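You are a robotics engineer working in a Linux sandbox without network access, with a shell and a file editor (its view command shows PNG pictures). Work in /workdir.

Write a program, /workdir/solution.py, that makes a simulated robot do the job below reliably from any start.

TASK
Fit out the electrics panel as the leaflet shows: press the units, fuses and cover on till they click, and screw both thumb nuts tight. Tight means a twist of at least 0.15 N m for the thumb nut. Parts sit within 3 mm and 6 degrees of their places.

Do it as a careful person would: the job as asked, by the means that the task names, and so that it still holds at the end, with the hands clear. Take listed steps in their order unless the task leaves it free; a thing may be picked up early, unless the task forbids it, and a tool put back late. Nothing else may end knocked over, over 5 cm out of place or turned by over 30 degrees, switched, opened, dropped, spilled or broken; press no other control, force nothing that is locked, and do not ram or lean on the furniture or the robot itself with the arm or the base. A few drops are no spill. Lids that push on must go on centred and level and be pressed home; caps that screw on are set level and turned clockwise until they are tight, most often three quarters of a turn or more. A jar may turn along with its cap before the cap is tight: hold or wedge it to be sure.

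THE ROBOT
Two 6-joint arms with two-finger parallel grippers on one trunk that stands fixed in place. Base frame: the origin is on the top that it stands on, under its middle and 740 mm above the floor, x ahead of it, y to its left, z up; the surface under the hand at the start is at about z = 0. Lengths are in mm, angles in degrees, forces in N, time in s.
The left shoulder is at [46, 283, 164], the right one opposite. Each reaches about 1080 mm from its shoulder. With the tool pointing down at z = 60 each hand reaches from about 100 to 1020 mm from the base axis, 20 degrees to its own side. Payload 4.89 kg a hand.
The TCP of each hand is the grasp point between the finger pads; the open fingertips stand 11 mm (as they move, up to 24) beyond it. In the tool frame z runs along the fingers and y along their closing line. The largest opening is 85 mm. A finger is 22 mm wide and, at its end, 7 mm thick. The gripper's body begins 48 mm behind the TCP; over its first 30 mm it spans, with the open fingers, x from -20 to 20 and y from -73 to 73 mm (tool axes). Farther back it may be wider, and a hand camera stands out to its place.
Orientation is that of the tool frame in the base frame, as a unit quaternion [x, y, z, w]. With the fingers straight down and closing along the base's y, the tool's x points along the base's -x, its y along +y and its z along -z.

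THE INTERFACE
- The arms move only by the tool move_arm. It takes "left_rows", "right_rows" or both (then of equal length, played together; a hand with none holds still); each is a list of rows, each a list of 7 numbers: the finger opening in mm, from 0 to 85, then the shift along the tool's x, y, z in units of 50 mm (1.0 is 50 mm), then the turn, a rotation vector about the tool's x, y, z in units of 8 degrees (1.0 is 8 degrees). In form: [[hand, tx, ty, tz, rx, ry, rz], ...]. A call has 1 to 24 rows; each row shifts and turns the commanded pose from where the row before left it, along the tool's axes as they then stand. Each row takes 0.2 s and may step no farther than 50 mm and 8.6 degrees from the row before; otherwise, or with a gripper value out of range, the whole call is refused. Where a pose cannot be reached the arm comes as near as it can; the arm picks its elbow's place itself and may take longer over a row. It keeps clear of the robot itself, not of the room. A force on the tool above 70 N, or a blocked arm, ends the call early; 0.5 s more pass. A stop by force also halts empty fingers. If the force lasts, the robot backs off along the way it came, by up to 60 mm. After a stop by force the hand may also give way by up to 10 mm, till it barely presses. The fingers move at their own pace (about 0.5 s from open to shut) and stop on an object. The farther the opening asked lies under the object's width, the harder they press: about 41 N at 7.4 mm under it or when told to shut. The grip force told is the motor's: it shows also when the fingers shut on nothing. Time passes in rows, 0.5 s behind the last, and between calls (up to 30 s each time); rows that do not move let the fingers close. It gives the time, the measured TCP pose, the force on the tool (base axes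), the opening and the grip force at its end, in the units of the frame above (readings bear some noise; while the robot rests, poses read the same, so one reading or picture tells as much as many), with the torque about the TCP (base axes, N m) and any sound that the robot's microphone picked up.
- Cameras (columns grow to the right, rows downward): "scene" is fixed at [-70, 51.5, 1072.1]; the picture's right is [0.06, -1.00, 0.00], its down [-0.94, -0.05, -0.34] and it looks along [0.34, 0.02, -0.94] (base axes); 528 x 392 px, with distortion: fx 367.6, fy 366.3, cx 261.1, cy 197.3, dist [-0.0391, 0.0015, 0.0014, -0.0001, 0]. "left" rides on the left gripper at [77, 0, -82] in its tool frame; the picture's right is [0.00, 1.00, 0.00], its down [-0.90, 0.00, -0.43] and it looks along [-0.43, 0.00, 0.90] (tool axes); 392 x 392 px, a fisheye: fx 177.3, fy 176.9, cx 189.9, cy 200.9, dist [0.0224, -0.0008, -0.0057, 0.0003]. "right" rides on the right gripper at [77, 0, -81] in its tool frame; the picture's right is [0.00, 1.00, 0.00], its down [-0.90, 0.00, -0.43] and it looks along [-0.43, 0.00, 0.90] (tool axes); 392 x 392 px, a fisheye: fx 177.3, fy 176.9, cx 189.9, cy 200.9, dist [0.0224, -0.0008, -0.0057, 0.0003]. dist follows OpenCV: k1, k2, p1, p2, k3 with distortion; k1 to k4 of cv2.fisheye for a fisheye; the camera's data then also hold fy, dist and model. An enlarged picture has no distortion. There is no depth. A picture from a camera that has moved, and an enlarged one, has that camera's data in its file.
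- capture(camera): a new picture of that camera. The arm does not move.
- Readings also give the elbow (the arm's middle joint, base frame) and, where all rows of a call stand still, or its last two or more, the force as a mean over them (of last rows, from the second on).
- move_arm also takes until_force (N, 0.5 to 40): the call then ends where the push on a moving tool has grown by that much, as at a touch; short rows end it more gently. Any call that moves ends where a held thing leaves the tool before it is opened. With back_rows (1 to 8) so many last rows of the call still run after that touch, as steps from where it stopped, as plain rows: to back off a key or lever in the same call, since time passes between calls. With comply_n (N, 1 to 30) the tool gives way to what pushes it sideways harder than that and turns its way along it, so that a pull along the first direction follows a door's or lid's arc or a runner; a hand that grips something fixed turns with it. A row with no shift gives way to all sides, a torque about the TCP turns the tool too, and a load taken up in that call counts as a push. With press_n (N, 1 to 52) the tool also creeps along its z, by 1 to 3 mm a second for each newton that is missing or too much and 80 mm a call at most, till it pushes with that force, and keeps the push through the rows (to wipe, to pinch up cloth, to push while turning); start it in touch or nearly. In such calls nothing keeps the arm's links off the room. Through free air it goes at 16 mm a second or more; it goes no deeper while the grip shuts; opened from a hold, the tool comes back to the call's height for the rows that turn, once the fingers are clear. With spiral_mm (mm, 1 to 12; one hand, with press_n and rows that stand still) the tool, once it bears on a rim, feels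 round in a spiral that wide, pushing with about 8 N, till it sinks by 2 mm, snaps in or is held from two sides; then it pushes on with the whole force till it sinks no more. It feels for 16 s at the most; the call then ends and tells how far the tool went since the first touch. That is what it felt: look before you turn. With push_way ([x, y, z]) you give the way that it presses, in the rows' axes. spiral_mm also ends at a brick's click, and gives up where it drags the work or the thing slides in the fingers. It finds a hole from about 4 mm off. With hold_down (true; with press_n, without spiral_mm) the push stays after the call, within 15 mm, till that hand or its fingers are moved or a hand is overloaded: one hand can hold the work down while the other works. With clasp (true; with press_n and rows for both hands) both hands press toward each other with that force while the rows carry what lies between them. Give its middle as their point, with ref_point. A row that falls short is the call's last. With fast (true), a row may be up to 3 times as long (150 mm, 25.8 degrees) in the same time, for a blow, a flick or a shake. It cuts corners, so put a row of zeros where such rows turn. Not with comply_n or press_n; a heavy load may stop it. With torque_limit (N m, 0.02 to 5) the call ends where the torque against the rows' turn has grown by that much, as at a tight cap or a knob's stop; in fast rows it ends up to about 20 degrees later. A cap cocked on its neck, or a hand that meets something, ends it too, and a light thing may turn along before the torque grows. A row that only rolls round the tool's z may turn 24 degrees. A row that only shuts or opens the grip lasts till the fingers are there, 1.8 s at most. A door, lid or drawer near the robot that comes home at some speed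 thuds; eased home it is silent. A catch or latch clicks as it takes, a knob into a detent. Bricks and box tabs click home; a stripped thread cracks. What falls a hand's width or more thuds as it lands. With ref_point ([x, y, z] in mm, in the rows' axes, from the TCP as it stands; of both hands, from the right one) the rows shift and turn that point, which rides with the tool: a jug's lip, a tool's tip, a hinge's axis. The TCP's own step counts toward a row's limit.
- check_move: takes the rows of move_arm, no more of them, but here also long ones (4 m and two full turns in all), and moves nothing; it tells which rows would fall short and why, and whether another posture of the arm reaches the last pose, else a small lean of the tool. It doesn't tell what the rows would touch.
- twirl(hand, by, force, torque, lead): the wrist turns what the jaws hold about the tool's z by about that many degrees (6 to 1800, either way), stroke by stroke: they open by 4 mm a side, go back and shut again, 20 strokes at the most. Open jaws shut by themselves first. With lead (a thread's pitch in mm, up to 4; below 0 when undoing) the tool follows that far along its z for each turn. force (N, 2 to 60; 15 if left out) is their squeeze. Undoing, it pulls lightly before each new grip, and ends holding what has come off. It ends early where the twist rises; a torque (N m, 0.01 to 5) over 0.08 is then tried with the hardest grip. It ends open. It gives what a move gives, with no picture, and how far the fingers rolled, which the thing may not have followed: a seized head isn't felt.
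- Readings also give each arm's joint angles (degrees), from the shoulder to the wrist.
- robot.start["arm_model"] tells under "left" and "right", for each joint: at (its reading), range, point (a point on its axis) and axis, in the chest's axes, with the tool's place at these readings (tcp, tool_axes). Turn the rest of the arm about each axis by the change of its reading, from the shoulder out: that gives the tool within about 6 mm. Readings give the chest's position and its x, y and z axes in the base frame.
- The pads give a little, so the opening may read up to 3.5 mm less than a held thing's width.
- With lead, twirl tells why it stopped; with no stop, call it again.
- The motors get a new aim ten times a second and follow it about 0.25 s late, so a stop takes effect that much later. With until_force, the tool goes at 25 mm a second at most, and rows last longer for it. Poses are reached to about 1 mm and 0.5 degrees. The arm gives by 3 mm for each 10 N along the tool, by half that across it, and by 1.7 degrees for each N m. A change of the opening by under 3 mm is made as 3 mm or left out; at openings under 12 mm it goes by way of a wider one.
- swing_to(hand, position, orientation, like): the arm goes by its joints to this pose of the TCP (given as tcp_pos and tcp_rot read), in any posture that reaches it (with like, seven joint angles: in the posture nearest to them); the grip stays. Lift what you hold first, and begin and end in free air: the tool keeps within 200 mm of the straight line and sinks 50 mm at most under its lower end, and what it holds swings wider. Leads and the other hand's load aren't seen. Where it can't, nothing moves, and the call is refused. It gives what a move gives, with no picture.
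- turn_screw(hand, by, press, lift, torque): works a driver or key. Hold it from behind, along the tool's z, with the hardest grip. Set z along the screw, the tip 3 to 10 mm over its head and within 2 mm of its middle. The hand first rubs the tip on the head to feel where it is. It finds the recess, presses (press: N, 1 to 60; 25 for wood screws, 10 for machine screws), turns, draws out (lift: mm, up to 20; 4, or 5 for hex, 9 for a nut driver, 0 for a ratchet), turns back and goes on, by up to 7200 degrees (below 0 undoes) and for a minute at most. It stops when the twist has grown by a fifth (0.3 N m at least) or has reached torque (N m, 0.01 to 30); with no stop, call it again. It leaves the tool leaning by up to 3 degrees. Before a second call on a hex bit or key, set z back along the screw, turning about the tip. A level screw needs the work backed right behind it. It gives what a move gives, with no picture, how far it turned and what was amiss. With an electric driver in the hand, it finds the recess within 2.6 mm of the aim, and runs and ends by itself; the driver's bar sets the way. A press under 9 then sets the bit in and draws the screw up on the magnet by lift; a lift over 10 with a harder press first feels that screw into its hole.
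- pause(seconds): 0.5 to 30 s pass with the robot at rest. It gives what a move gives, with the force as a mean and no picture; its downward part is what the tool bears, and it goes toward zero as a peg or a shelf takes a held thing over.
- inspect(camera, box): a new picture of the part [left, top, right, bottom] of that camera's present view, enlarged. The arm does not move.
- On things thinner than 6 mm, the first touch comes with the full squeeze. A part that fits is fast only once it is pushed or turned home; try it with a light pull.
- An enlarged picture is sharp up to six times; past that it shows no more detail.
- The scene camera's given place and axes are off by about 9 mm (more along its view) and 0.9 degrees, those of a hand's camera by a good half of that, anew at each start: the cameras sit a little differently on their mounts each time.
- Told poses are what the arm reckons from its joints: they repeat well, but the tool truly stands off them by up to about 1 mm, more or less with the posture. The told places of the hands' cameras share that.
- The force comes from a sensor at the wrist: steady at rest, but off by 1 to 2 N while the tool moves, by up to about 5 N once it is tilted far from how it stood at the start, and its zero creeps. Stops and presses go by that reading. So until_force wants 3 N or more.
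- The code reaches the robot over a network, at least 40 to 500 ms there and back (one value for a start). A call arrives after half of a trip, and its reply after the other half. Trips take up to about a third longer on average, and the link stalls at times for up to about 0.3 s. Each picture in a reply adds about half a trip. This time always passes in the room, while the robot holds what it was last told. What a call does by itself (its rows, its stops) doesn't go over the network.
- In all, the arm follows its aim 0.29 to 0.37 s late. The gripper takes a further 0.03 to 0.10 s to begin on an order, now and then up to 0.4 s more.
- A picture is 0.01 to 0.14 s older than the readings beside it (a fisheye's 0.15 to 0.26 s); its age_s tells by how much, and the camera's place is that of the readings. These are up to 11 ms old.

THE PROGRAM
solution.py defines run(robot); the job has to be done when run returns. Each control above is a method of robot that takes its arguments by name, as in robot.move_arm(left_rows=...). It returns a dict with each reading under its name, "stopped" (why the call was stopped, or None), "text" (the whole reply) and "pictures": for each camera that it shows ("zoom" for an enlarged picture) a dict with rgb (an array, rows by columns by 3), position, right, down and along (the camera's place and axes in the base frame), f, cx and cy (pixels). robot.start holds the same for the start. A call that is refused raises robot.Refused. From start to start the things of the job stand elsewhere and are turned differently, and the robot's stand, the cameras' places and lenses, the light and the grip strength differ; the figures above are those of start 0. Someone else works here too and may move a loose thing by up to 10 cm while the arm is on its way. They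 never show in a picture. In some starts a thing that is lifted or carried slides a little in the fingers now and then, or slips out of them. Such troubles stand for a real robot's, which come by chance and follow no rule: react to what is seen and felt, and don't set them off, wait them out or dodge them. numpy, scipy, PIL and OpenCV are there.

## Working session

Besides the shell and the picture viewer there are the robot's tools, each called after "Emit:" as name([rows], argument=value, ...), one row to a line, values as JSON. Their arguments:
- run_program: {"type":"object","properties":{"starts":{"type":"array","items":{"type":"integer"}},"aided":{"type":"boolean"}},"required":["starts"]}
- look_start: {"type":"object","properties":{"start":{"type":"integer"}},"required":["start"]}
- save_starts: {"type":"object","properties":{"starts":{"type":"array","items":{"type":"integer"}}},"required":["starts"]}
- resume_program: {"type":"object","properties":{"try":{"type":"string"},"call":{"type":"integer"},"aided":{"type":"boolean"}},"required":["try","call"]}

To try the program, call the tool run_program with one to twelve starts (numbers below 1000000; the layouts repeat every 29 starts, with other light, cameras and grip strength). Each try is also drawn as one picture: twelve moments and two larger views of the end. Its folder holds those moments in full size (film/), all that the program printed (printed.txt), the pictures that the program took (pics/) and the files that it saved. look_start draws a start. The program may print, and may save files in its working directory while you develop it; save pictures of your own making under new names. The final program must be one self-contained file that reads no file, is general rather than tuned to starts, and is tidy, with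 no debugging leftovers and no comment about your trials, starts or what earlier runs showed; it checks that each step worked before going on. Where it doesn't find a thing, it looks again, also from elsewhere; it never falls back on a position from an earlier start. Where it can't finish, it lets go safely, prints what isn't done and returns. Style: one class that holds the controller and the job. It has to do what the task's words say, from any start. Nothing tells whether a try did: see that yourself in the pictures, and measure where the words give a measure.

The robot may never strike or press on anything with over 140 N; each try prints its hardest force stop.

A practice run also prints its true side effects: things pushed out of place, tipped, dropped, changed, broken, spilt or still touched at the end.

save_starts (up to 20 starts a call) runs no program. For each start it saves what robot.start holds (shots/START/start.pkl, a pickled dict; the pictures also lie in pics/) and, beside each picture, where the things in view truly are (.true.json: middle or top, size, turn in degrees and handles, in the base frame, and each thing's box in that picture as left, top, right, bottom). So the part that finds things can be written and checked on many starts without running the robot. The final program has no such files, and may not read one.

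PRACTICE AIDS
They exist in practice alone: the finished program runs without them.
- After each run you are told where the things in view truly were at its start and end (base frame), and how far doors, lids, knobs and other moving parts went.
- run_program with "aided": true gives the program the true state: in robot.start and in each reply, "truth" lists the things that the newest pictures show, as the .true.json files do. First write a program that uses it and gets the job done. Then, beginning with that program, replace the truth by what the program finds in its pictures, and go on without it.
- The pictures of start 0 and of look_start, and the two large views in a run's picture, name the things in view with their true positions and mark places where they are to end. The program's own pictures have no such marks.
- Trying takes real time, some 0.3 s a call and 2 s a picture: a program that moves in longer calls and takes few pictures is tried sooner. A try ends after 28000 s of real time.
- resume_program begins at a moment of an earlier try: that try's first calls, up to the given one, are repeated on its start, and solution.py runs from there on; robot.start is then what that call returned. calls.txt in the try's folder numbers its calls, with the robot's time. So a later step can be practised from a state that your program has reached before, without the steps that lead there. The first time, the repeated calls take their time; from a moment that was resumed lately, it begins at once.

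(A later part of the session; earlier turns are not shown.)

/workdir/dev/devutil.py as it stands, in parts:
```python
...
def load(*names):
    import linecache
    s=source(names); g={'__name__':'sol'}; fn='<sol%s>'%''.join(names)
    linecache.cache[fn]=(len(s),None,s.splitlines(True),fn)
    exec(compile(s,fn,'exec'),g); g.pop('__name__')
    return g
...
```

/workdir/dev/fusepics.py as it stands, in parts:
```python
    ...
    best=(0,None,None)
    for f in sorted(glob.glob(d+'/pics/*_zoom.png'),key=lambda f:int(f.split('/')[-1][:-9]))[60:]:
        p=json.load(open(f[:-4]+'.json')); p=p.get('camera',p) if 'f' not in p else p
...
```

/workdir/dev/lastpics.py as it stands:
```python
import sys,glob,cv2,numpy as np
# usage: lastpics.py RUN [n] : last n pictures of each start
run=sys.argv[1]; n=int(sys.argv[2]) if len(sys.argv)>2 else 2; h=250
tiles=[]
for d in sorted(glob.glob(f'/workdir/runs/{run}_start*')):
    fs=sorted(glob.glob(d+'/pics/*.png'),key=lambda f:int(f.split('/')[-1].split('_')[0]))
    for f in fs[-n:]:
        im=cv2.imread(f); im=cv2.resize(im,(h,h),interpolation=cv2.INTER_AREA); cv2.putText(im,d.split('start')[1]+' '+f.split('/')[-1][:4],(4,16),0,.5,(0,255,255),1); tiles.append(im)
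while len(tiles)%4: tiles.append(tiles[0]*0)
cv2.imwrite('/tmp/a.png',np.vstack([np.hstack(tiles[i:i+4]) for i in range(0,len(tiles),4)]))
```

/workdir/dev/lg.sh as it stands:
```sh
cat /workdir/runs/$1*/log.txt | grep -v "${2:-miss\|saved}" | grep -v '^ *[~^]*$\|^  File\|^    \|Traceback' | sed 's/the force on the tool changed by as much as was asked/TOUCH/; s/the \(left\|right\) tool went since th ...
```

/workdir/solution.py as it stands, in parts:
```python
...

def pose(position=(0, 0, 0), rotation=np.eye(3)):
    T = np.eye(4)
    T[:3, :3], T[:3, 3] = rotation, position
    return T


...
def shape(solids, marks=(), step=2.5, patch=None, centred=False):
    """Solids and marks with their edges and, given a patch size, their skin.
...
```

Emit:
run_program(starts=[341,342,343,344,345,346,347])

```text
start 341: the program ran to its end; ended at 1590 s after 758 calls; force stops 0; side effects: none; picture: runs/080_start341/film.png
truly, at the start (base frame, mm): bike battery middle [428.0, 175.0, 58.0], turned -122.0 degrees; battery clamp bar middle [348.0, 217.0, 26.0], turned -90.0 degrees; thumb nut middle [207.0, 71.0, 19.0], turned 121.0 degrees; thumb nut middle [253.0, 224.0, 19.0], turned -44.0 degrees; red blade fuse middle [197.0, -67.0, 15.0], turned -127.0 degrees; blue blade fuse middle [106.0, 221.0, 3.0], turned 152.0 degrees; yellow blade fuse middle [155.0, 265.0, 3.0], turned 64.0 degrees; green blade fuse middle [205.0, -22.0, 15.0], turned -8.0 degrees; fuse cover middle [200.0, -238.0, 25.0], turned -177.0 degrees; ignition unit middle [450.0, -320.0, 24.0], turned -175.0 degrees; finned regulator middle [422.0, -434.0, 20.0], turned 140.0 degrees; starter relay middle [369.0, -225.0, 26.0], turned 41.0 degrees; flasher can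 middle [480.0, -455.0, 15.0], turned -76.0 degrees; electrics leaflet middle [616.0, -26.0, 133.0], turned -89.0 degrees; electrics panel middle [363.0, -45.0, 76.0], turned -90.0 degrees; electrics board middle [343.0, -45.0, 11.0], turned -90.0 degrees
truly, at the end (base frame, mm): bike battery middle [414.0, 10.0, 77.0], turned -90.0 degrees; battery clamp bar middle [413.0, 10.0, 121.0], turned -90.0 degrees; thumb nut middle [413.0, 81.0, 132.0], turned 123.0 degrees; thumb nut middle [413.0, -61.0, 132.0], turned -130.0 degrees; red blade fuse middle [315.0, 63.0, 49.0], turned -90.0 degrees; yellow blade fuse middle [315.0, 15.0, 49.0], turned -90.0 degrees; green blade fuse middle [315.0, -9.0, 49.0], turned 90.0 degrees; fuse cover middle [315.0, 27.0, 51.0], turned -90.0 degrees; ignition unit middle [421.0, -130.0, 61.0], turned 90.0 degrees; finned regulator middle [367.0, -130.0, 57.0], turned -90.0 degrees; starter relay middle [311.0, -85.0, 54.0], turned 0.0 degrees; flasher can middle [311.0, -150.0, 57.0], turned 90.0 degrees; blue work shirt middle [340.0, 460.0, 44.0], its own corners (two of the hem, then the upper outer ends) [[346.0, 551.0, 6.0], [358.0, 448.0, 6.0], [222.0, 547.0, 17.0], [418.0, 526.0, 5.0]], the middle of its top edge [302.0, 345.0, 8.0], 12% lying open; orange washing basket middle [348.0, 441.0, 43.0], turned -90.0 degrees
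The panel is fitted out.

start 342: the program ran to its end; ended at 1788 s after 894 calls; force stops 0; side effects: none; picture: runs/080_start342/film.png
truly, at the start (base frame, mm): bike battery middle [456.0, 150.0, 58.0], turned -163.0 degrees; battery clamp bar middle [348.0, 117.0, 26.0], turned -90.0 degrees; thumb nut middle [155.0, 243.0, 7.0], turned 10.0 degrees; thumb nut middle [158.0, 100.0, 7.0], turned -37.0 degrees; red blade fuse middle [200.0, -80.0, 15.0], turned -121.0 degrees; blue blade fuse middle [170.0, 151.0, 3.0], turned -179.0 degrees; yellow blade fuse middle [206.0, -159.0, 15.0], turned -38.0 degrees; green blade fuse middle [107.0, -54.0, 3.0], turned -159.0 degrees; fuse cover middle [226.0, -354.0, 25.0], turned 3.0 degrees; ignition unit middle [485.0, -369.0, 24.0], turned 69.0 degrees; finned regulator middle [338.0, -525.0, 22.0], turned -34.0 degrees; starter relay middle [377.0, -339.0, 26.0], turned 18.0 degrees; flasher can middle [349.0, -431.0, 28.0], turned 90.0 degrees; electrics leaflet middle [634.0, -137.0, 133.0], turned -89.0 degrees; electrics panel middle [363.0, -145.0, 76.0], turned -90.0 degrees; electrics board middle [343.0, -145.0, 11.0], turned -90.0 degrees
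truly, at the end (base frame, mm): bike battery middle [414.0, -89.0, 77.0], turned -90.0 degrees; battery clamp bar middle [413.0, -89.0, 121.0], turned -90.0 degrees; thumb nut middle [413.0, -161.0, 132.0], turned 151.0 degrees; thumb nut middle [413.0, -19.0, 132.0], turned -87.0 degrees; red blade fuse middle [315.0, -37.0, 49.0], turned -90.0 degrees; yellow blade fuse middle [315.0, -85.0, 49.0], turned -90.0 degrees; fuse cover middle [315.0, -73.0, 51.0], turned -90.0 degrees; ignition unit middle [421.0, -230.0, 61.0], turned -90.0 degrees; finned regulator middle [367.0, -230.0, 57.0], turned 90.0 degrees; starter relay middle [311.0, -185.0, 54.0], turned -180.0 degrees; flasher can middle [311.0, -250.0, 57.0], turned 90.0 degrees; blue work shirt middle [436.0, 386.0, 48.0], its own corners (two of the hem, then the upper outer ends) [[426.0, 480.0, 8.0], [455.0, 376.0, 6.0], [304.0, 463.0, 16.0], [495.0, 456.0, 5.0]], the middle of its top edge [405.0, 274.0, 8.0], 12% lying open; orange washing basket middle [413.0, 377.0, 43.0], turned -89.0 degrees
The panel is fitted out.

start 343: the program ran to its end; ended at 2127 s after 970 calls; force stops 0; side effects: none; picture: runs/080_start343/film.png
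truly, at the start (base frame, mm): bike battery middle [474.0, 262.0, 58.0], turned -162.0 degrees; battery clamp bar middle [348.0, 217.0, 26.0], turned -90.0 degrees; thumb nut middle [199.0, -10.0, 19.0], turned -46.0 degrees; thumb nut middle [172.0, 320.0, 7.0], turned 31.0 degrees; red blade fuse middle [137.0, -28.0, 3.0], turned 69.0 degrees; blue blade fuse middle [173.0, 230.0, 10.0], turned 169.0 degrees; yellow blade fuse middle [176.0, -92.0, 3.0], turned 2.0 degrees; green blade fuse middle [191.0, 282.0, 15.0], turned -170.0 degrees; fuse cover middle [233.0, -310.0, 25.0], turned -90.0 degrees; ignition unit middle [359.0, -320.0, 24.0], turned -14.0 degrees; finned regulator middle [483.0, -368.0, 25.0], turned 79.0 degrees; starter relay middle [312.0, -230.0, 26.0], turned 47.0 degrees; flasher can middle [325.0, -395.0, 27.0], turned 150.0 degrees; electrics leaflet middle [630.0, -46.0, 133.0], turned -89.0 degrees; electrics panel middle [363.0, -45.0, 76.0], turned -90.0 degrees; electrics board middle [343.0, -45.0, 11.0], turned -90.0 degrees
truly, at the end (base frame, mm): bike battery middle [414.0, 11.0, 77.0], turned -90.0 degrees; battery clamp bar middle [413.0, 10.0, 121.0], turned -90.0 degrees; thumb nut middle [413.0, 81.0, 132.0], turned -69.0 degrees; thumb nut middle [413.0, -61.0, 132.0], turned -92.0 degrees; red blade fuse middle [315.0, 63.0, 49.0], turned 90.0 degrees; blue blade fuse middle [315.0, 39.0, 49.0], turned -90.0 degrees; yellow blade fuse middle [315.0, 15.0, 49.0], turned -90.0 degrees; green blade fuse middle [315.0, -9.0, 49.0], turned 90.0 degrees; fuse cover middle [315.0, 27.0, 51.0], turned 90.0 degrees; ignition unit middle [421.0, -130.0, 61.0], turned 90.0 degrees; finned regulator middle [367.0, -130.0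, 57.0], turned -90.0 degrees; starter relay middle [311.0, -85.0, 54.0], turned -180.0 degrees; flasher can middle [311.0, -150.0, 57.0], turned -90.0 degrees; blue work shirt middle [393.0, 500.0, 48.0], its own corners (two of the hem, then the upper outer ends) [[382.0, 594.0, 8.0], [413.0, 490.0, 6.0], [260.0, 575.0, 16.0], [451.0, 571.0, 5.0]], the middle of its top edge [364.0, 387.0, 8.0], 12% lying open; orange washing basket middle [371.0, 491.0, 43.0], turned -88.0 degrees
flasher: there is no clear way for the right hand
flasher: there is no clear way for the right hand
green fuse: the right hand was stopped in row 11 (right hand): the held thing left the tool; the commanded pose is now the measured one
green fuse: the left hand was stopped in row 4 (left hand): the held thing left the tool; the commanded pose is now the measured one
The panel is fitted out.

start 344: the program ran to its end; ended at 2679 s after 1139 calls; force stops 0; side effects: none; picture: runs/080_start344/film.png
truly, at the start (base frame, mm): bike battery middle [449.0, 293.0, 58.0], turned -40.0 degrees; battery clamp bar middle [348.0, 317.0, 26.0], turned -90.0 degrees; thumb nut middle [132.0, 211.0, 7.0], turned 34.0 degrees; blue blade fuse middle [199.0, 63.0, 15.0], turned -144.0 degrees; yellow blade fuse middle [127.0, 182.0, 3.0], turned 128.0 degrees; green blade fuse middle [191.0, 256.0, 15.0], turned -154.0 degrees; fuse cover middle [233.0, -210.0, 25.0], turned -90.0 degrees; ignition unit middle [391.0, -185.0, 29.0], turned 116.0 degrees; finned regulator middle [444.0, -233.0, 34.0], turned 164.0 degrees; starter relay middle [469.0, -170.0, 26.0], turned 81.0 degrees; flasher can middle [468.0, -384.0, 15.0], turned 122.0 degrees; electrics leaflet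 middle [618.0, 55.0, 133.0], turned -90.0 degrees; blue work shirt middle [408.0, 587.0, 48.0], its own corners (two of the hem, then the upper outer ends) [[393.0, 680.0, 8.0], [428.0, 577.0, 6.0], [272.0, 657.0, 16.0], [463.0, 660.0, 5.0]], the middle of its top edge [383.0, 473.0, 8.0], 12% lying open; orange washing basket middle [386.0, 577.0, 43.0], turned -86.0 degrees; electrics panel middle [363.0, 55.0, 76.0], turned -90.0 degrees; electrics board middle [343.0, 55.0, 11.0], turned -90.0 degrees
truly, at the end (base frame, mm): bike battery middle [412.0, 110.0, 77.0], turned -90.0 degrees; battery clamp bar middle [413.0, 110.0, 121.0], turned -90.0 degrees; thumb nut middle [413.0, 39.0, 132.0], turned 138.0 degrees; thumb nut middle [413.0, 181.0, 132.0], turned 145.0 degrees; blue blade fuse middle [315.0, 139.0, 49.0], turned -90.0 degrees; green blade fuse middle [315.0, 91.0, 49.0], turned -90.0 degrees; fuse cover middle [315.0, 127.0, 51.0], turned -90.0 degrees; ignition unit middle [421.0, -30.0, 61.0], turned 90.0 degrees; finned regulator middle [367.0, -30.0, 57.0], turned 90.0 degrees; starter relay middle [311.0, 15.0, 54.0], turned 0.0 degrees; flasher can middle [311.0, -50.0, 57.0], turned 93.0 degrees; blue work shirt middle [408.0, 587.0, 48.0], its own corners (two of the hem, then the upper outer ends) [[393.0, 680.0, 8.0], [428.0, 577.0, 6.0], [272.0, 657.0, 16.0], [463.0, 660.0, 5.0]], the middle of its top edge [383.0, 473.0, 8.0], 12% lying open; orange washing basket middle [386.0, 577.0, 43.0], turned -86.0 degrees
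regulator: the right hand was stopped in row 3 (right hand): the held thing left the tool; the commanded pose is now the measured one
regulator: the right hand was stopped in row 2 (right hand): the held thing left the tool; the commanded pose is now the measured one
red fuse: it was not made out from close by
red fuse: it has slipped out of the fingers
red fuse: the left hand was stopped in row 1 (left hand): the held thing left the tool; the commanded pose is now the measured one
blue fuse: the left hand was stopped in row 14 (left hand): the held thing left the tool; the commanded pose is now the measured one
The panel is fitted out.

start 345: the program ran to its end; ended at 2295 s after 1033 calls; force stops 0; side effects: none; picture: runs/080_start345/film.png
truly, at the start (base frame, mm): bike battery middle [518.0, 300.0, 55.0], turned -40.0 degrees; battery clamp bar middle [348.0, 267.0, 26.0], turned -90.0 degrees; thumb nut middle [168.0, 101.0, 7.0], turned 112.0 degrees; thumb nut middle [143.0, 288.0, 7.0], turned -158.0 degrees; red blade fuse middle [160.0, 3.0, 3.0], turned -57.0 degrees; blue blade fuse middle [169.0, 204.0, 3.0], turned -89.0 degrees; yellow blade fuse middle [228.0, 28.0, 15.0], turned -64.0 degrees; green blade fuse middle [175.0, -14.0, 3.0], turned 4.0 degrees; fuse cover middle [125.0, -161.0, 13.0], turned 134.0 degrees; ignition unit middle [491.0, -281.0, 24.0], turned -150.0 degrees; finned regulator middle [409.0, -323.0, 34.0], turned 16.0 degrees; starter relay middle [374.0, -249.0, 26.0], turned 54.0 degrees; flasher can middle [527.0, -324.0, 15.0], turned 9.0 degrees; electrics leaflet middle [621.0, -19.0, 133.0], turned -92.0 degrees; electrics panel middle [363.0, 5.0, 76.0], turned -90.0 degrees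; electrics board middle [343.0, 5.0, 11.0], turned -90.0 degrees
truly, at the end (base frame, mm): bike battery middle [413.0, 59.0, 77.0], turned -90.0 degrees; battery clamp bar middle [412.0, 60.0, 121.0], turned -90.0 degrees; thumb nut middle [413.0, 131.0, 132.0], turned -101.0 degrees; thumb nut middle [413.0, -11.0, 132.0], turned 3.0 degrees; red blade fuse middle [314.0, 113.0, 49.0], turned -90.0 degrees; blue blade fuse middle [314.0, 89.0, 49.0], turned -90.0 degrees; yellow blade fuse middle [314.0, 65.0, 49.0], turned 90.0 degrees; green blade fuse middle [315.0, 41.0, 49.0], turned -90.0 degrees; fuse cover middle [315.0, 77.0, 51.0], turned -90.0 degrees; ignition unit middle [421.0, -80.0, 61.0], turned 90.0 degrees; finned regulator middle [366.0, -80.0, 58.0], turned 90.0 degrees; starter relay middle [311.0, -35.0, 54.0], turned 90.0 degrees; flasher can middle [311.0, -100.0, 57.0], turned 90.0 degrees; blue work shirt middle [360.0, 547.0, 48.0], its own corners (two of the hem, then the upper outer ends) [[347.0, 641.0, 8.0], [380.0, 538.0, 6.0], [226.0, 620.0, 16.0], [417.0, 620.0, 5.0]], the middle of its top edge [333.0, 434.0, 8.0], 12% lying open; orange washing basket middle [338.0, 538.0, 43.0], turned -87.0 degrees
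flasher: it was not made out from close by
The panel is fitted out.

start 346: the program ran to its end; ended at 2017 s after 899 calls; force stops 0; side effects: none; picture: runs/080_start346/film.png
truly, at the start (base frame, mm): bike battery middle [490.0, 267.0, 58.0], turned 48.0 degrees; battery clamp bar middle [348.0, 217.0, 26.0], turned -90.0 degrees; thumb nut middle [192.0, 80.0, 19.0], turned -116.0 degrees; thumb nut middle [137.0, 269.0, 7.0], turned -167.0 degrees; red blade fuse middle [178.0, -1.0, 3.0], turned 65.0 degrees; blue blade fuse middle [109.0, -15.0, 3.0], turned 164.0 degrees; yellow blade fuse middle [176.0, 118.0, 3.0], turned -91.0 degrees; green blade fuse middle [225.0, 316.0, 15.0], turned 94.0 degrees; fuse cover middle [154.0, -206.0, 19.0], turned -115.0 degrees; ignition unit middle [513.0, -316.0, 20.0], turned 90.0 degrees; finned regulator middle [438.0, -365.0, 35.0], turned -90.0 degrees; starter relay middle [344.0, -229.0, 26.0], turned -26.0 degrees; flasher can middle [337.0, -546.0, 15.0], turned -108.0 degrees; electrics leaflet middle [624.0, -49.0, 133.0], turned -91.0 degrees; electrics panel middle [363.0, -45.0, 76.0], turned -90.0 degrees; electrics board middle [343.0, -45.0, 11.0], turned -90.0 degrees
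truly, at the end (base frame, mm): bike battery middle [412.0, 11.0, 77.0], turned -90.0 degrees; battery clamp bar middle [413.0, 10.0, 121.0], turned -90.0 degrees; thumb nut middle [412.0, 81.0, 132.0], turned -48.0 degrees; thumb nut middle [413.0, -61.0, 132.0], turned 27.0 degrees; red blade fuse middle [314.0, 63.0, 49.0], turned -90.0 degrees; yellow blade fuse middle [314.0, 15.0, 49.0], turned 90.0 degrees; green blade fuse middle [314.0, -9.0, 49.0], turned -90.0 degrees; fuse cover middle [314.0, 27.0, 51.0], turned -90.0 degrees; ignition unit middle [421.0, -130.0, 61.0], turned -90.0 degrees; finned regulator middle [367.0, -130.0, 57.0], turned -90.0 degrees; starter relay middle [311.0, -85.0, 54.0], turned 90.0 degrees; flasher can middle [311.0, -150.0, 57.0], turned 90.0 degrees; blue work shirt middle [490.0, 478.0, 48.0], its own corners (two of the hem, then the upper outer ends) [[489.0, 572.0, 8.0], [509.0, 466.0, 6.0], [366.0, 566.0, 16.0], [555.0, 543.0, 5.0]], the middle of its top edge [450.0, 369.0, 8.0], 12% lying open; orange washing basket middle [467.0, 471.0, 43.0], turned -94.0 degrees
The panel is fitted out.

start 347: the program ran to its end; ended at 2176 s after 885 calls; force stops 0; side effects: none; picture: runs/080_start347/film.png
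truly, at the start (base frame, mm): bike battery middle [456.0, 343.0, 58.0], turned 105.0 degrees; battery clamp bar middle [348.0, 317.0, 26.0], turned -90.0 degrees; thumb nut middle [276.0, 243.0, 19.0], turned 93.0 degrees; thumb nut middle [172.0, 258.0, 7.0], turned -164.0 degrees; red blade fuse middle [246.0, 40.0, 15.0], turned 66.0 degrees; blue blade fuse middle [225.0, 185.0, 15.0], turned -123.0 degrees; yellow blade fuse middle [248.0, 405.0, 15.0], turned -45.0 degrees; green blade fuse middle [161.0, 104.0, 3.0], turned -86.0 degrees; fuse cover middle [191.0, -102.0, 25.0], turned 31.0 degrees; ignition unit middle [498.0, -188.0, 24.0], turned 178.0 degrees; finned regulator middle [405.0, -293.0, 25.0], turned -20.0 degrees; starter relay middle [379.0, -177.0, 26.0], turned -82.0 degrees; flasher can middle [623.0, -226.0, 15.0], turned 7.0 degrees; electrics leaflet middle [615.0, 65.0, 133.0], turned -90.0 degrees; blue work shirt middle [333.0, 579.0, 44.0], its own corners (two of the hem, then the upper outer ends) [[342.0, 678.0, 7.0], [349.0, 567.0, 6.0], [213.0, 673.0, 22.0], [414.0, 639.0, 5.0]], the middle of its top edge [285.0, 470.0, 8.0], 13% lying open; orange washing basket middle [326.0, 570.0, 43.0], turned -103.0 degrees
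truly, at the end (base frame, mm): bike battery middle [412.0, 109.0, 77.0], turned -90.0 degrees; battery clamp bar middle [413.0, 110.0, 121.0], turned 90.0 degrees; thumb nut middle [413.0, 39.0, 132.0], turned 3.0 degrees; thumb nut middle [413.0, 181.0, 132.0], turned 114.0 degrees; red blade fuse middle [315.0, 163.0, 49.0], turned -90.0 degrees; blue blade fuse middle [315.0, 139.0, 49.0], turned -90.0 degrees; yellow blade fuse middle [315.0, 115.0, 49.0], turned -90.0 degrees; fuse cover middle [315.0, 127.0, 51.0], turned 90.0 degrees; ignition unit middle [421.0, -30.0, 61.0], turned -90.0 degrees; finned regulator middle [367.0, -30.0, 57.0], turned -89.0 degrees; starter relay middle [311.0, 15.0, 54.0], turned 90.0 degrees; flasher can middle [311.0, -50.0, 57.0], turned -90.0 degrees; blue work shirt middle [333.0, 579.0, 44.0], its own corners (two of the hem, then the upper outer ends) [[342.0, 678.0, 7.0], [349.0, 567.0, 6.0], [213.0, 673.0, 22.0], [414.0, 639.0, 5.0]], the middle of its top edge [285.0, 470.0, 8.0], 13% lying open; orange washing basket middle [326.0, 570.0, 43.0], turned -103.0 degrees
regulator: the right hand was stopped in row 13 (right hand): the held thing left the tool; the commanded pose is now the measured one
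flasher: the fingers met something on the way
flasher: the fingers met something on the way
The panel is fitted out.
```

```bash
cd /workdir; md5sum solution.py runs/080_start347/solution.py runs/079_start334/solution.py; cat > dev/fusepics2.py <<'EOF'
import sys,glob,json,cv2,numpy as np
# per try: the pictures of the panel taken with the yellow and with the green fuse in hand over their slots
tiles=[]
for run in sys.argv[1:]:
  for d in sorted(glob.glob(f'/workdir/runs/{run}_start*')):
    L=[]
    for f in sorted(glob.glob(d+'/pics/*_zoom.png'),key=lambda f:int(f.split('/')[-1][:-9]))[50:]:
        p=json.load(open(f[:-4]+'.json')); p=p.get('camera',p) if 'f' not in p else p
        pos,al=np.array(p['position']),np.array(p['along'])
        if not 135<pos[2]<165: continue
        im=cv2.imread(f); n=im.shape[0]; h=cv2.cvtColor(im,cv2.COLOR_BGR2HSV); ok=(h[...,1]>110)&(h[...,2]>30); H=h[...,0]
        c=(slice(int(n*.42),int(n*.62)),slice(int(n*.46),int(n*.54)))
        grey=((h[...,1]<50)&(h[...,2]>100))[int(n*.3):int(n*.55)].mean()
        L.append((f,im,[((H>m)&(H<M)&ok)[c].mean()*(0.02<((H>m)&(H<M)&ok)[c].mean())*(((H>m)&(H<M)&ok).mean()<0.12)*(grey>0.25) for m,M in ((19,35),(50,90))]))
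    for k in (0,1):
        good=[l for l in L if l[2][k]>0.1]
        t=cv2.resize(good[-1][1],(230,230)) if good else np.zeros((230,230,3),np.uint8)
        cv2.putText(t,d[-3:],(4,222),0,0.6,(0,255,255),2); tiles.append(t)
while len(tiles)%6: tiles.append(np.zeros((230,230,3),np.uint8))
cv2.imwrite('/tmp/f.png',np.vstack([np.hstack(tiles[i:i+6]) for i in range(0,len(tiles),6)]))
EOF
python dev/fusepics2.py 079 080; python dev/lastpics.py 079 2; cp /tmp/a.png /tmp/n1.png; python dev/lastpics.py 080 2; python -c "
import cv2,numpy as np
a=np.hstack([cv2.imread('/tmp/n1.png'),cv2.imread('/tmp/a.png')]); cv2.imwrite('/tmp/n.png',cv2.resize(a,None,fx=0.7,fy=0.7,interpolation=cv2.INTER_AREA))"; cat runs/079_start*/printed.txt runs/080_start*/printed.txt | sed 's/^[^:]*: //; s/the \(left\|right\) hand was stopped.*left the tool.*/LEFT THE TOOL/; s/left\|right/X/' | sort | uniq -c; grep -l "left the tool\|slipped" runs/079_start*/printed.txt runs/080_start*/printed.txt
```

```text
f5d494d6015f529261bd60fb2f542d5b  solution.py
f5d494d6015f529261bd60fb2f542d5b  runs/080_start347/solution.py
f5d494d6015f529261bd60fb2f542d5b  runs/079_start334/solution.py
     12 LEFT THE TOOL
     14 The panel is fitted out.
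      1 it did not go in
      1 it has slipped out of the fingers
      4 it is no longer where it was
      6 it was not made out from close by
      2 the fingers met something on the way
      3 there is no clear way for the X hand
runs/079_start337/printed.txt
runs/079_start338/printed.txt
runs/080_start343/printed.txt
runs/080_start344/printed.txt
runs/080_start347/printed.txt
```

View /tmp/f.png

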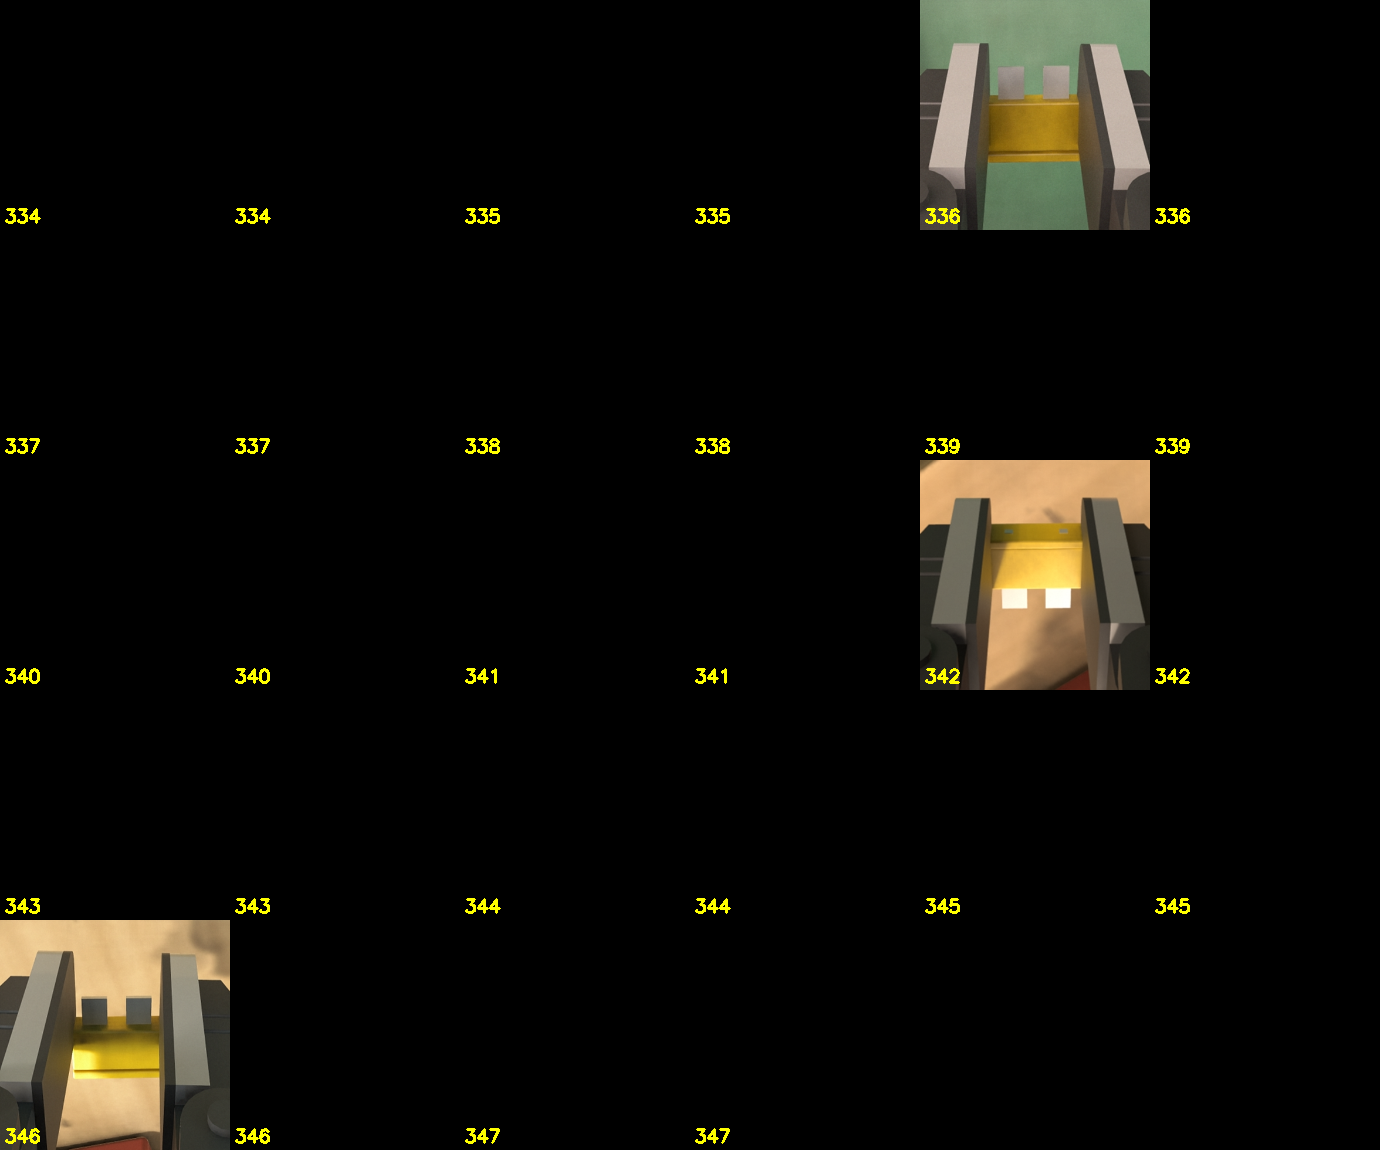

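View /tmp/n.png

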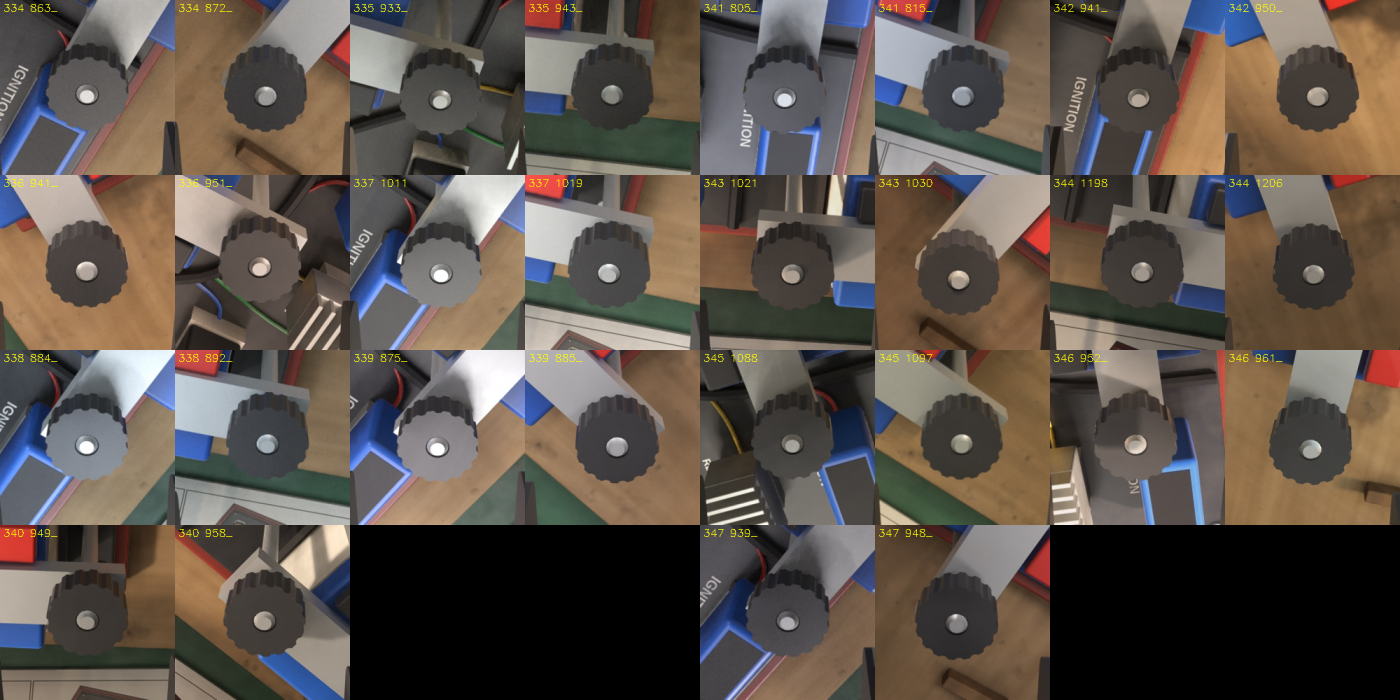

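```bash
cd /workdir; cat > dev/fusepics2.py <<'EOF'
import sys,glob,json,cv2,numpy as np
# per try: the last wide picture aimed at the yellow and at the green slot from close by
cover={334:(315,27),335:(265,77),336:(315,27),337:(315,27),338:(315,127),339:(315,27),340:(315,127),341:(315,27),342:(315,-73),343:(315,27),344:(315,127),345:(315,77),346:(315,27),347:(315,127)}
tiles=[]
for run in sys.argv[1:]:
  for d in sorted(glob.glob(f'/workdir/runs/{run}_start*')):
    cx,cy=cover[int(d[-3:])]; L=[]
    for f in sorted(glob.glob(d+'/pics/*_zoom.png'),key=lambda f:int(f.split('/')[-1][:-9]))[50:]:
        p=json.load(open(f[:-4]+'.json')); p=p.get('camera',p) if 'f' not in p else p
        pos,al=np.array(p['position']),np.array(p['along'])
        if pos[2]<200 and al[2]<-0.5: L.append((f,pos+al*(46-pos[2])/al[2],p['f']))
    for dy in (-12,-36):
        good=[l for l in L if abs(l[1][0]-cx)<9 and abs(l[1][1]-cy-dy)<7]
        good=[l for l in good if l[2]<1.2*min(g[2] for g in good)]
        t=cv2.resize(cv2.imread(good[-1][0]),(230,230),interpolation=cv2.INTER_AREA) if good else np.zeros((230,230,3),np.uint8)
        cv2.putText(t,d[-3:],(4,222),0,0.6,(0,255,255),2); tiles.append(t)
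while len(tiles)%6: tiles.append(np.zeros((230,230,3),np.uint8))
cv2.imwrite('/tmp/f.png',np.vstack([np.hstack(tiles[i:i+6]) for i in range(0,len(tiles),6)]))
EOF
python dev/fusepics2.py 079 080
```

```text
(no output)
```

View /tmp/f.png

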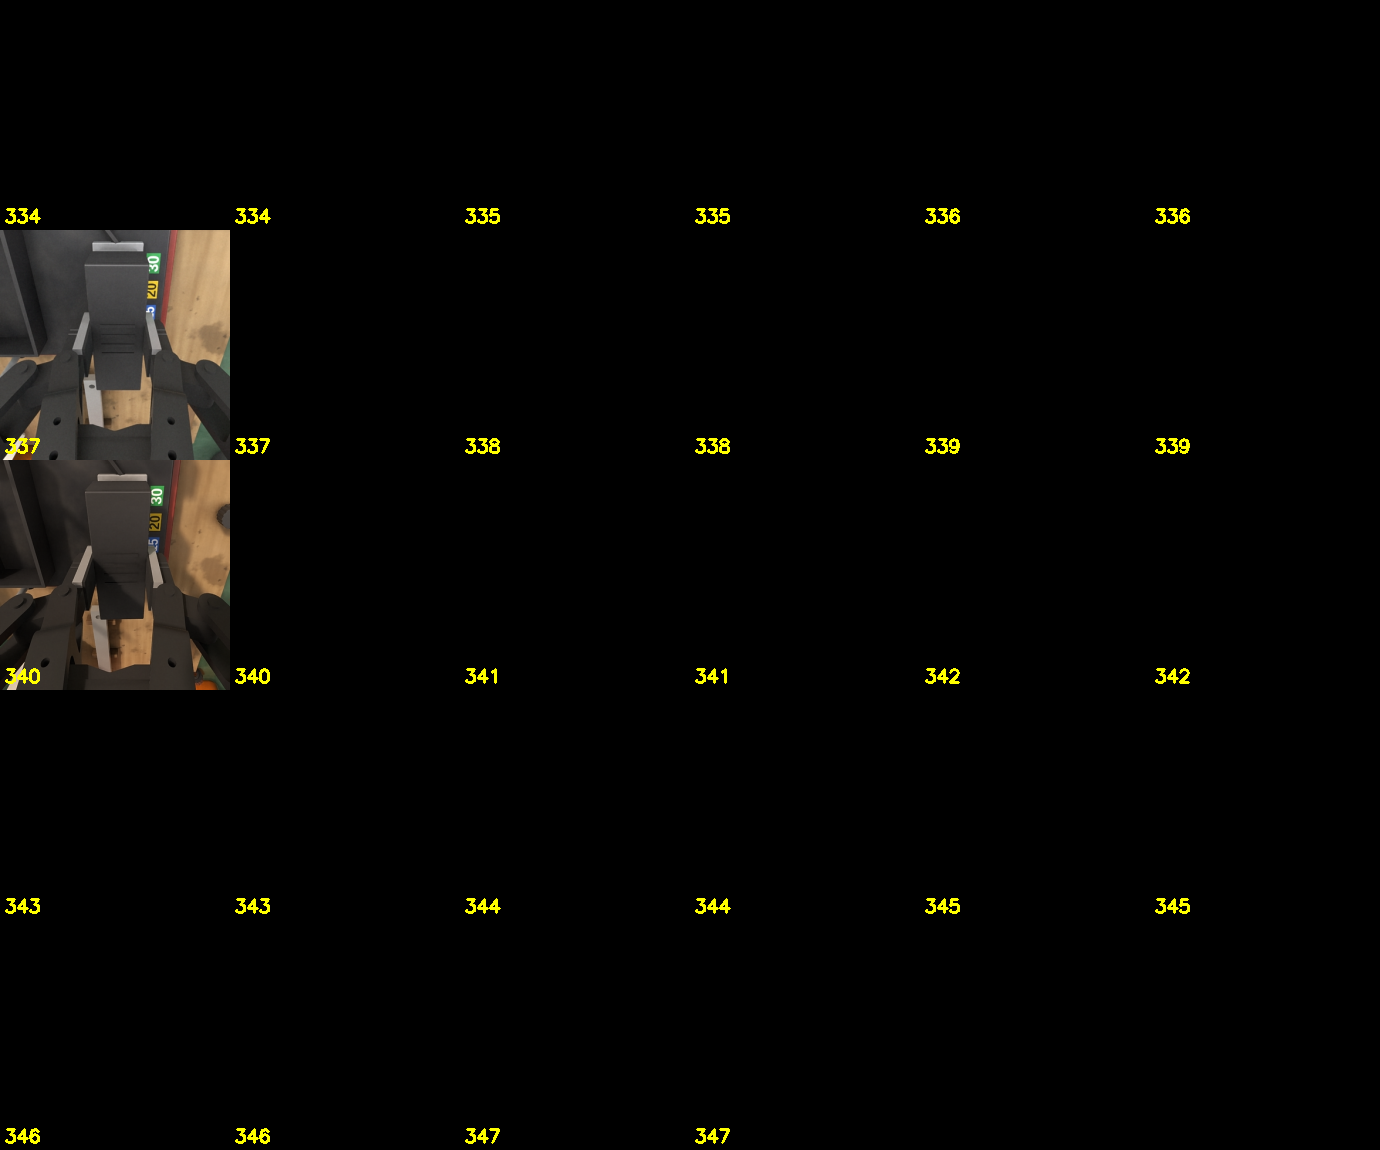

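```bash
cd /workdir; python - <<'EOF'
s=open('dev/fusepics2.py').read()
s=s.replace("        if pos[2]<200","        from PIL import Image; w,h=Image.open(f).size; al=al+np.array(p['right'])*(w/2-p['cx'])/p['f']+np.array(p['down'])*(h/2-p['cy'])/p['f']\n        if pos[2]<200")
s=s.replace("good=[l for l in L if abs(l[1][0]-cx)<9 and abs(l[1][1]-cy-dy)<7]","good=[l for l in L if abs(l[1][0]-cx)<22 and abs(l[1][1]-cy-dy)<5]")
open('dev/fusepics2.py','w').write(s)
EOF
python dev/fusepics2.py 079 080; python -c "
import cv2; a=cv2.imread('/tmp/f.png'); print(sum(a[y+20:y+180,x+20:x+200].mean()>5 for y in range(0,a.shape[0],230) for x in range(0,a.shape[1],230)),'of 28 tiles')"
```

```text
19 of 28 tiles
```

View /tmp/f.png

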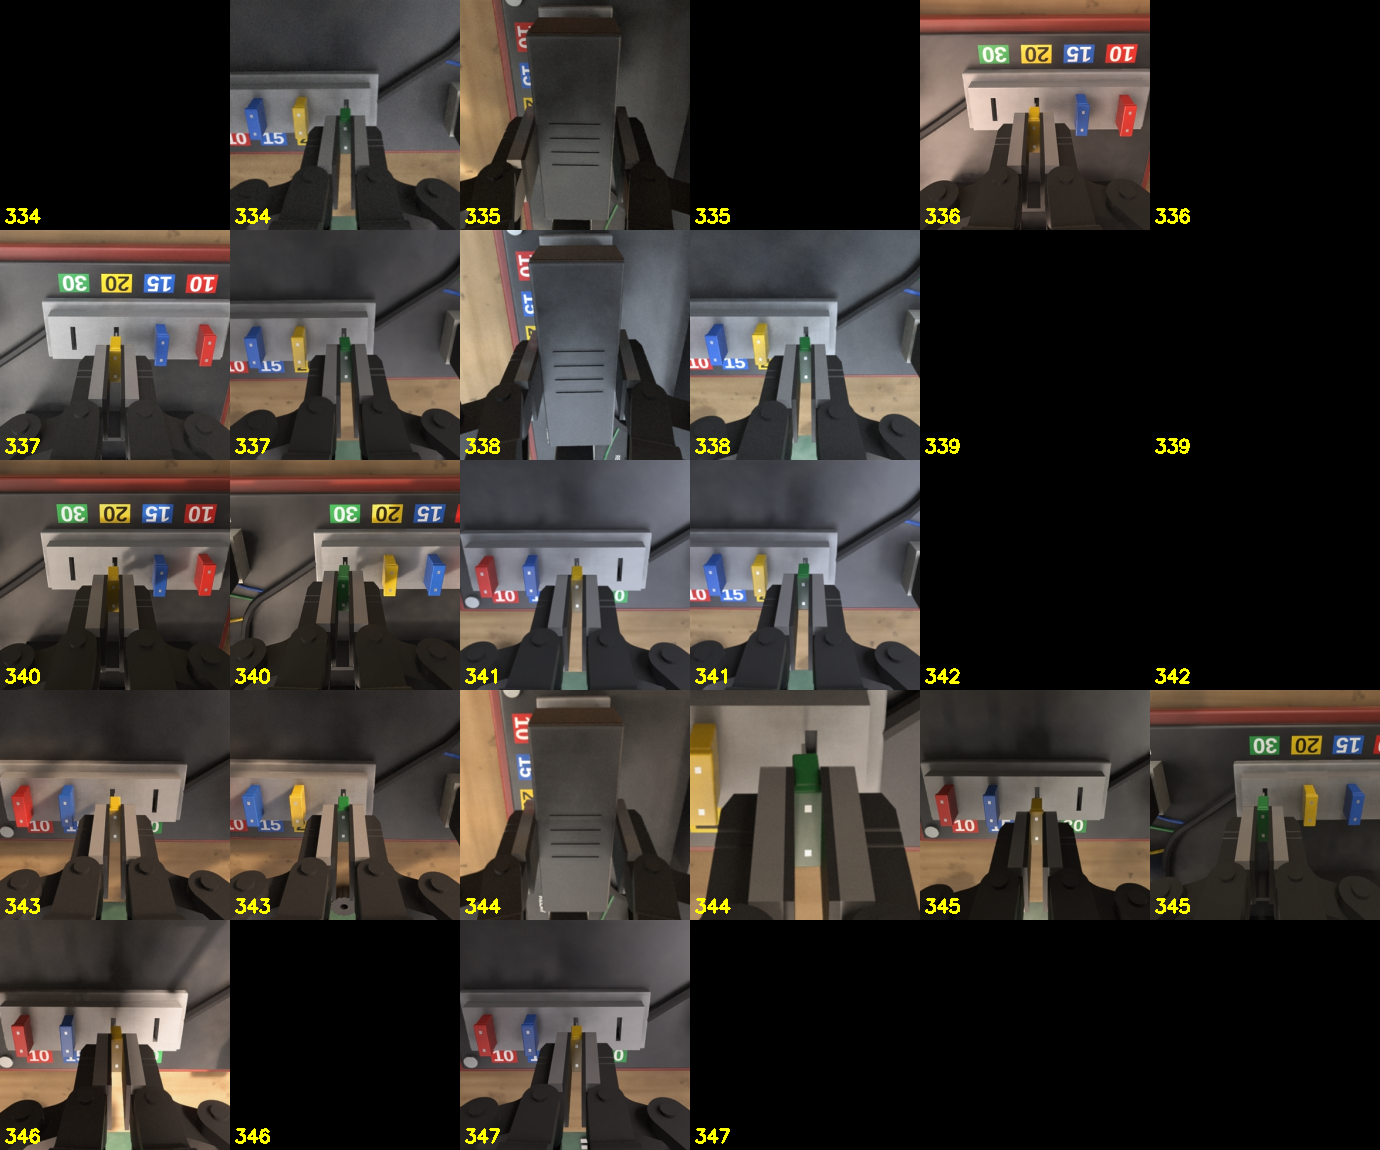

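```bash
cd /workdir; md5sum solution.py dev/safe5.py; cat dev/fusepics.py; echo ------; cat dev/fusepics2.py; ls -d */ | head -30
```

```text
f5d494d6015f529261bd60fb2f542d5b  solution.py
f5d494d6015f529261bd60fb2f542d5b  dev/safe5.py
import sys,glob,json,cv2,numpy as np
# for each try: the latest picture that looks at the fuse block from close by before the cover is on (by colour count)
tiles=[]
for run in sys.argv[1:]:
  for d in sorted(glob.glob(f'/workdir/runs/{run}_start*')):
    best=(0,None,None)
    for f in sorted(glob.glob(d+'/pics/*_zoom.png'),key=lambda f:int(f.split('/')[-1][:-9]))[60:]:
        p=json.load(open(f[:-4]+'.json')); p=p.get('camera',p) if 'f' not in p else p
        pos,al=np.array(p['position']),np.array(p['along'])
        hit=pos+al*(50-pos[2])/al[2]
        if not(285<hit[0]<345) or pos[2]>230: continue
        im=cv2.imread(f); h=cv2.cvtColor(im,cv2.COLOR_BGR2HSV); ok=(h[...,1]>130)&(h[...,2]>70); H=h[...,0]
        n=min(((H>m)&(H<M)&ok).mean() for m,M in ((20,35),(50,85),(100,125)))
        n=min(n,(((H<6)|(H>172))&ok).mean())
        if n>best[0]: best=(n,f,im)
    if best[1]:
        t=cv2.resize(best[2],(330,330)); cv2.putText(t,d[-3:]+' '+best[1].split('/')[-1][:-9],(4,18),0,0.6,(0,255,255),2); tiles.append(t)
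while len(tiles)%5: tiles.append(np.zeros((330,330,3),np.uint8))
cv2.imwrite('/tmp/a.png',np.vstack([np.hstack(tiles[i:i+5]) for i in range(0,len(tiles),5)]))
------
import sys,glob,json,cv2,numpy as np
# per try: the last wide picture aimed at the yellow and at the green slot from close by
cover={334:(315,27),335:(265,77),336:(315,27),337:(315,27),338:(315,127),339:(315,27),340:(315,127),341:(315,27),342:(315,-73),343:(315,27),344:(315,127),345:(315,77),346:(315,27),347:(315,127)}
tiles=[]
for run in sys.argv[1:]:
  for d in sorted(glob.glob(f'/workdir/runs/{run}_start*')):
    cx,cy=cover[int(d[-3:])]; L=[]
    for f in sorted(glob.glob(d+'/pics/*_zoom.png'),key=lambda f:int(f.split('/')[-1][:-9]))[50:]:
        p=json.load(open(f[:-4]+'.json')); p=p.get('camera',p) if 'f' not in p else p
        pos,al=np.array(p['position']),np.array(p['along'])
        from PIL import Image; w,h=Image.open(f).size; al=al+np.array(p['right'])*(w/2-p['cx'])/p['f']+np.array(p['down'])*(h/2-p['cy'])/p['f']
        if pos[2]<200 and al[2]<-0.5: L.append((f,pos+al*(46-pos[2])/al[2],p['f']))
    for dy in (-12,-36):
        good=[l for l in L if abs(l[1][0]-cx)<22 and abs(l[1][1]-cy-dy)<5]
        good=[l for l in good if l[2]<1.2*min(g[2] for g in good)]
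        t=cv2.resize(cv2.imread(good[-1][0]),(230,230),interpolation=cv2.INTER_AREA) if good else np.zeros((230,230,3),np.uint8)
        cv2.putText(t,d[-3:],(4,222),0,0.6,(0,255,255),2); tiles.append(t)
while len(tiles)%6: tiles.append(np.zeros((230,230,3),np.uint8))
cv2.imwrite('/tmp/f.png',np.vstack([np.hstack(tiles[i:i+6]) for i in range(0,len(tiles),6)]))
data/
data2/
data3/
dev/
lab/
pics/
runs/
shots/
start0/
```

```bash
cd /workdir; timeout 400 python dev/fusepics.py 079 080; ls -la /tmp/a.png; ls -d runs/079* runs/080*; for s in 335 342; do echo == $s; cat runs/0[78]*_start$s/printed.txt | tail -20; done
```

```text
-rw-r--r-- 1 agent agent 2009278 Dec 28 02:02 /tmp/a.png
runs/079_start334
runs/079_start335
runs/079_start336
runs/079_start337
runs/079_start338
runs/079_start339
runs/079_start340
runs/080_start341
runs/080_start342
runs/080_start343
runs/080_start344
runs/080_start345
runs/080_start346
runs/080_start347
== 335
thumb nut: it is no longer where it was
thumb nut: it was not made out from close by
The panel is fitted out.
== 342
The panel is fitted out.
```

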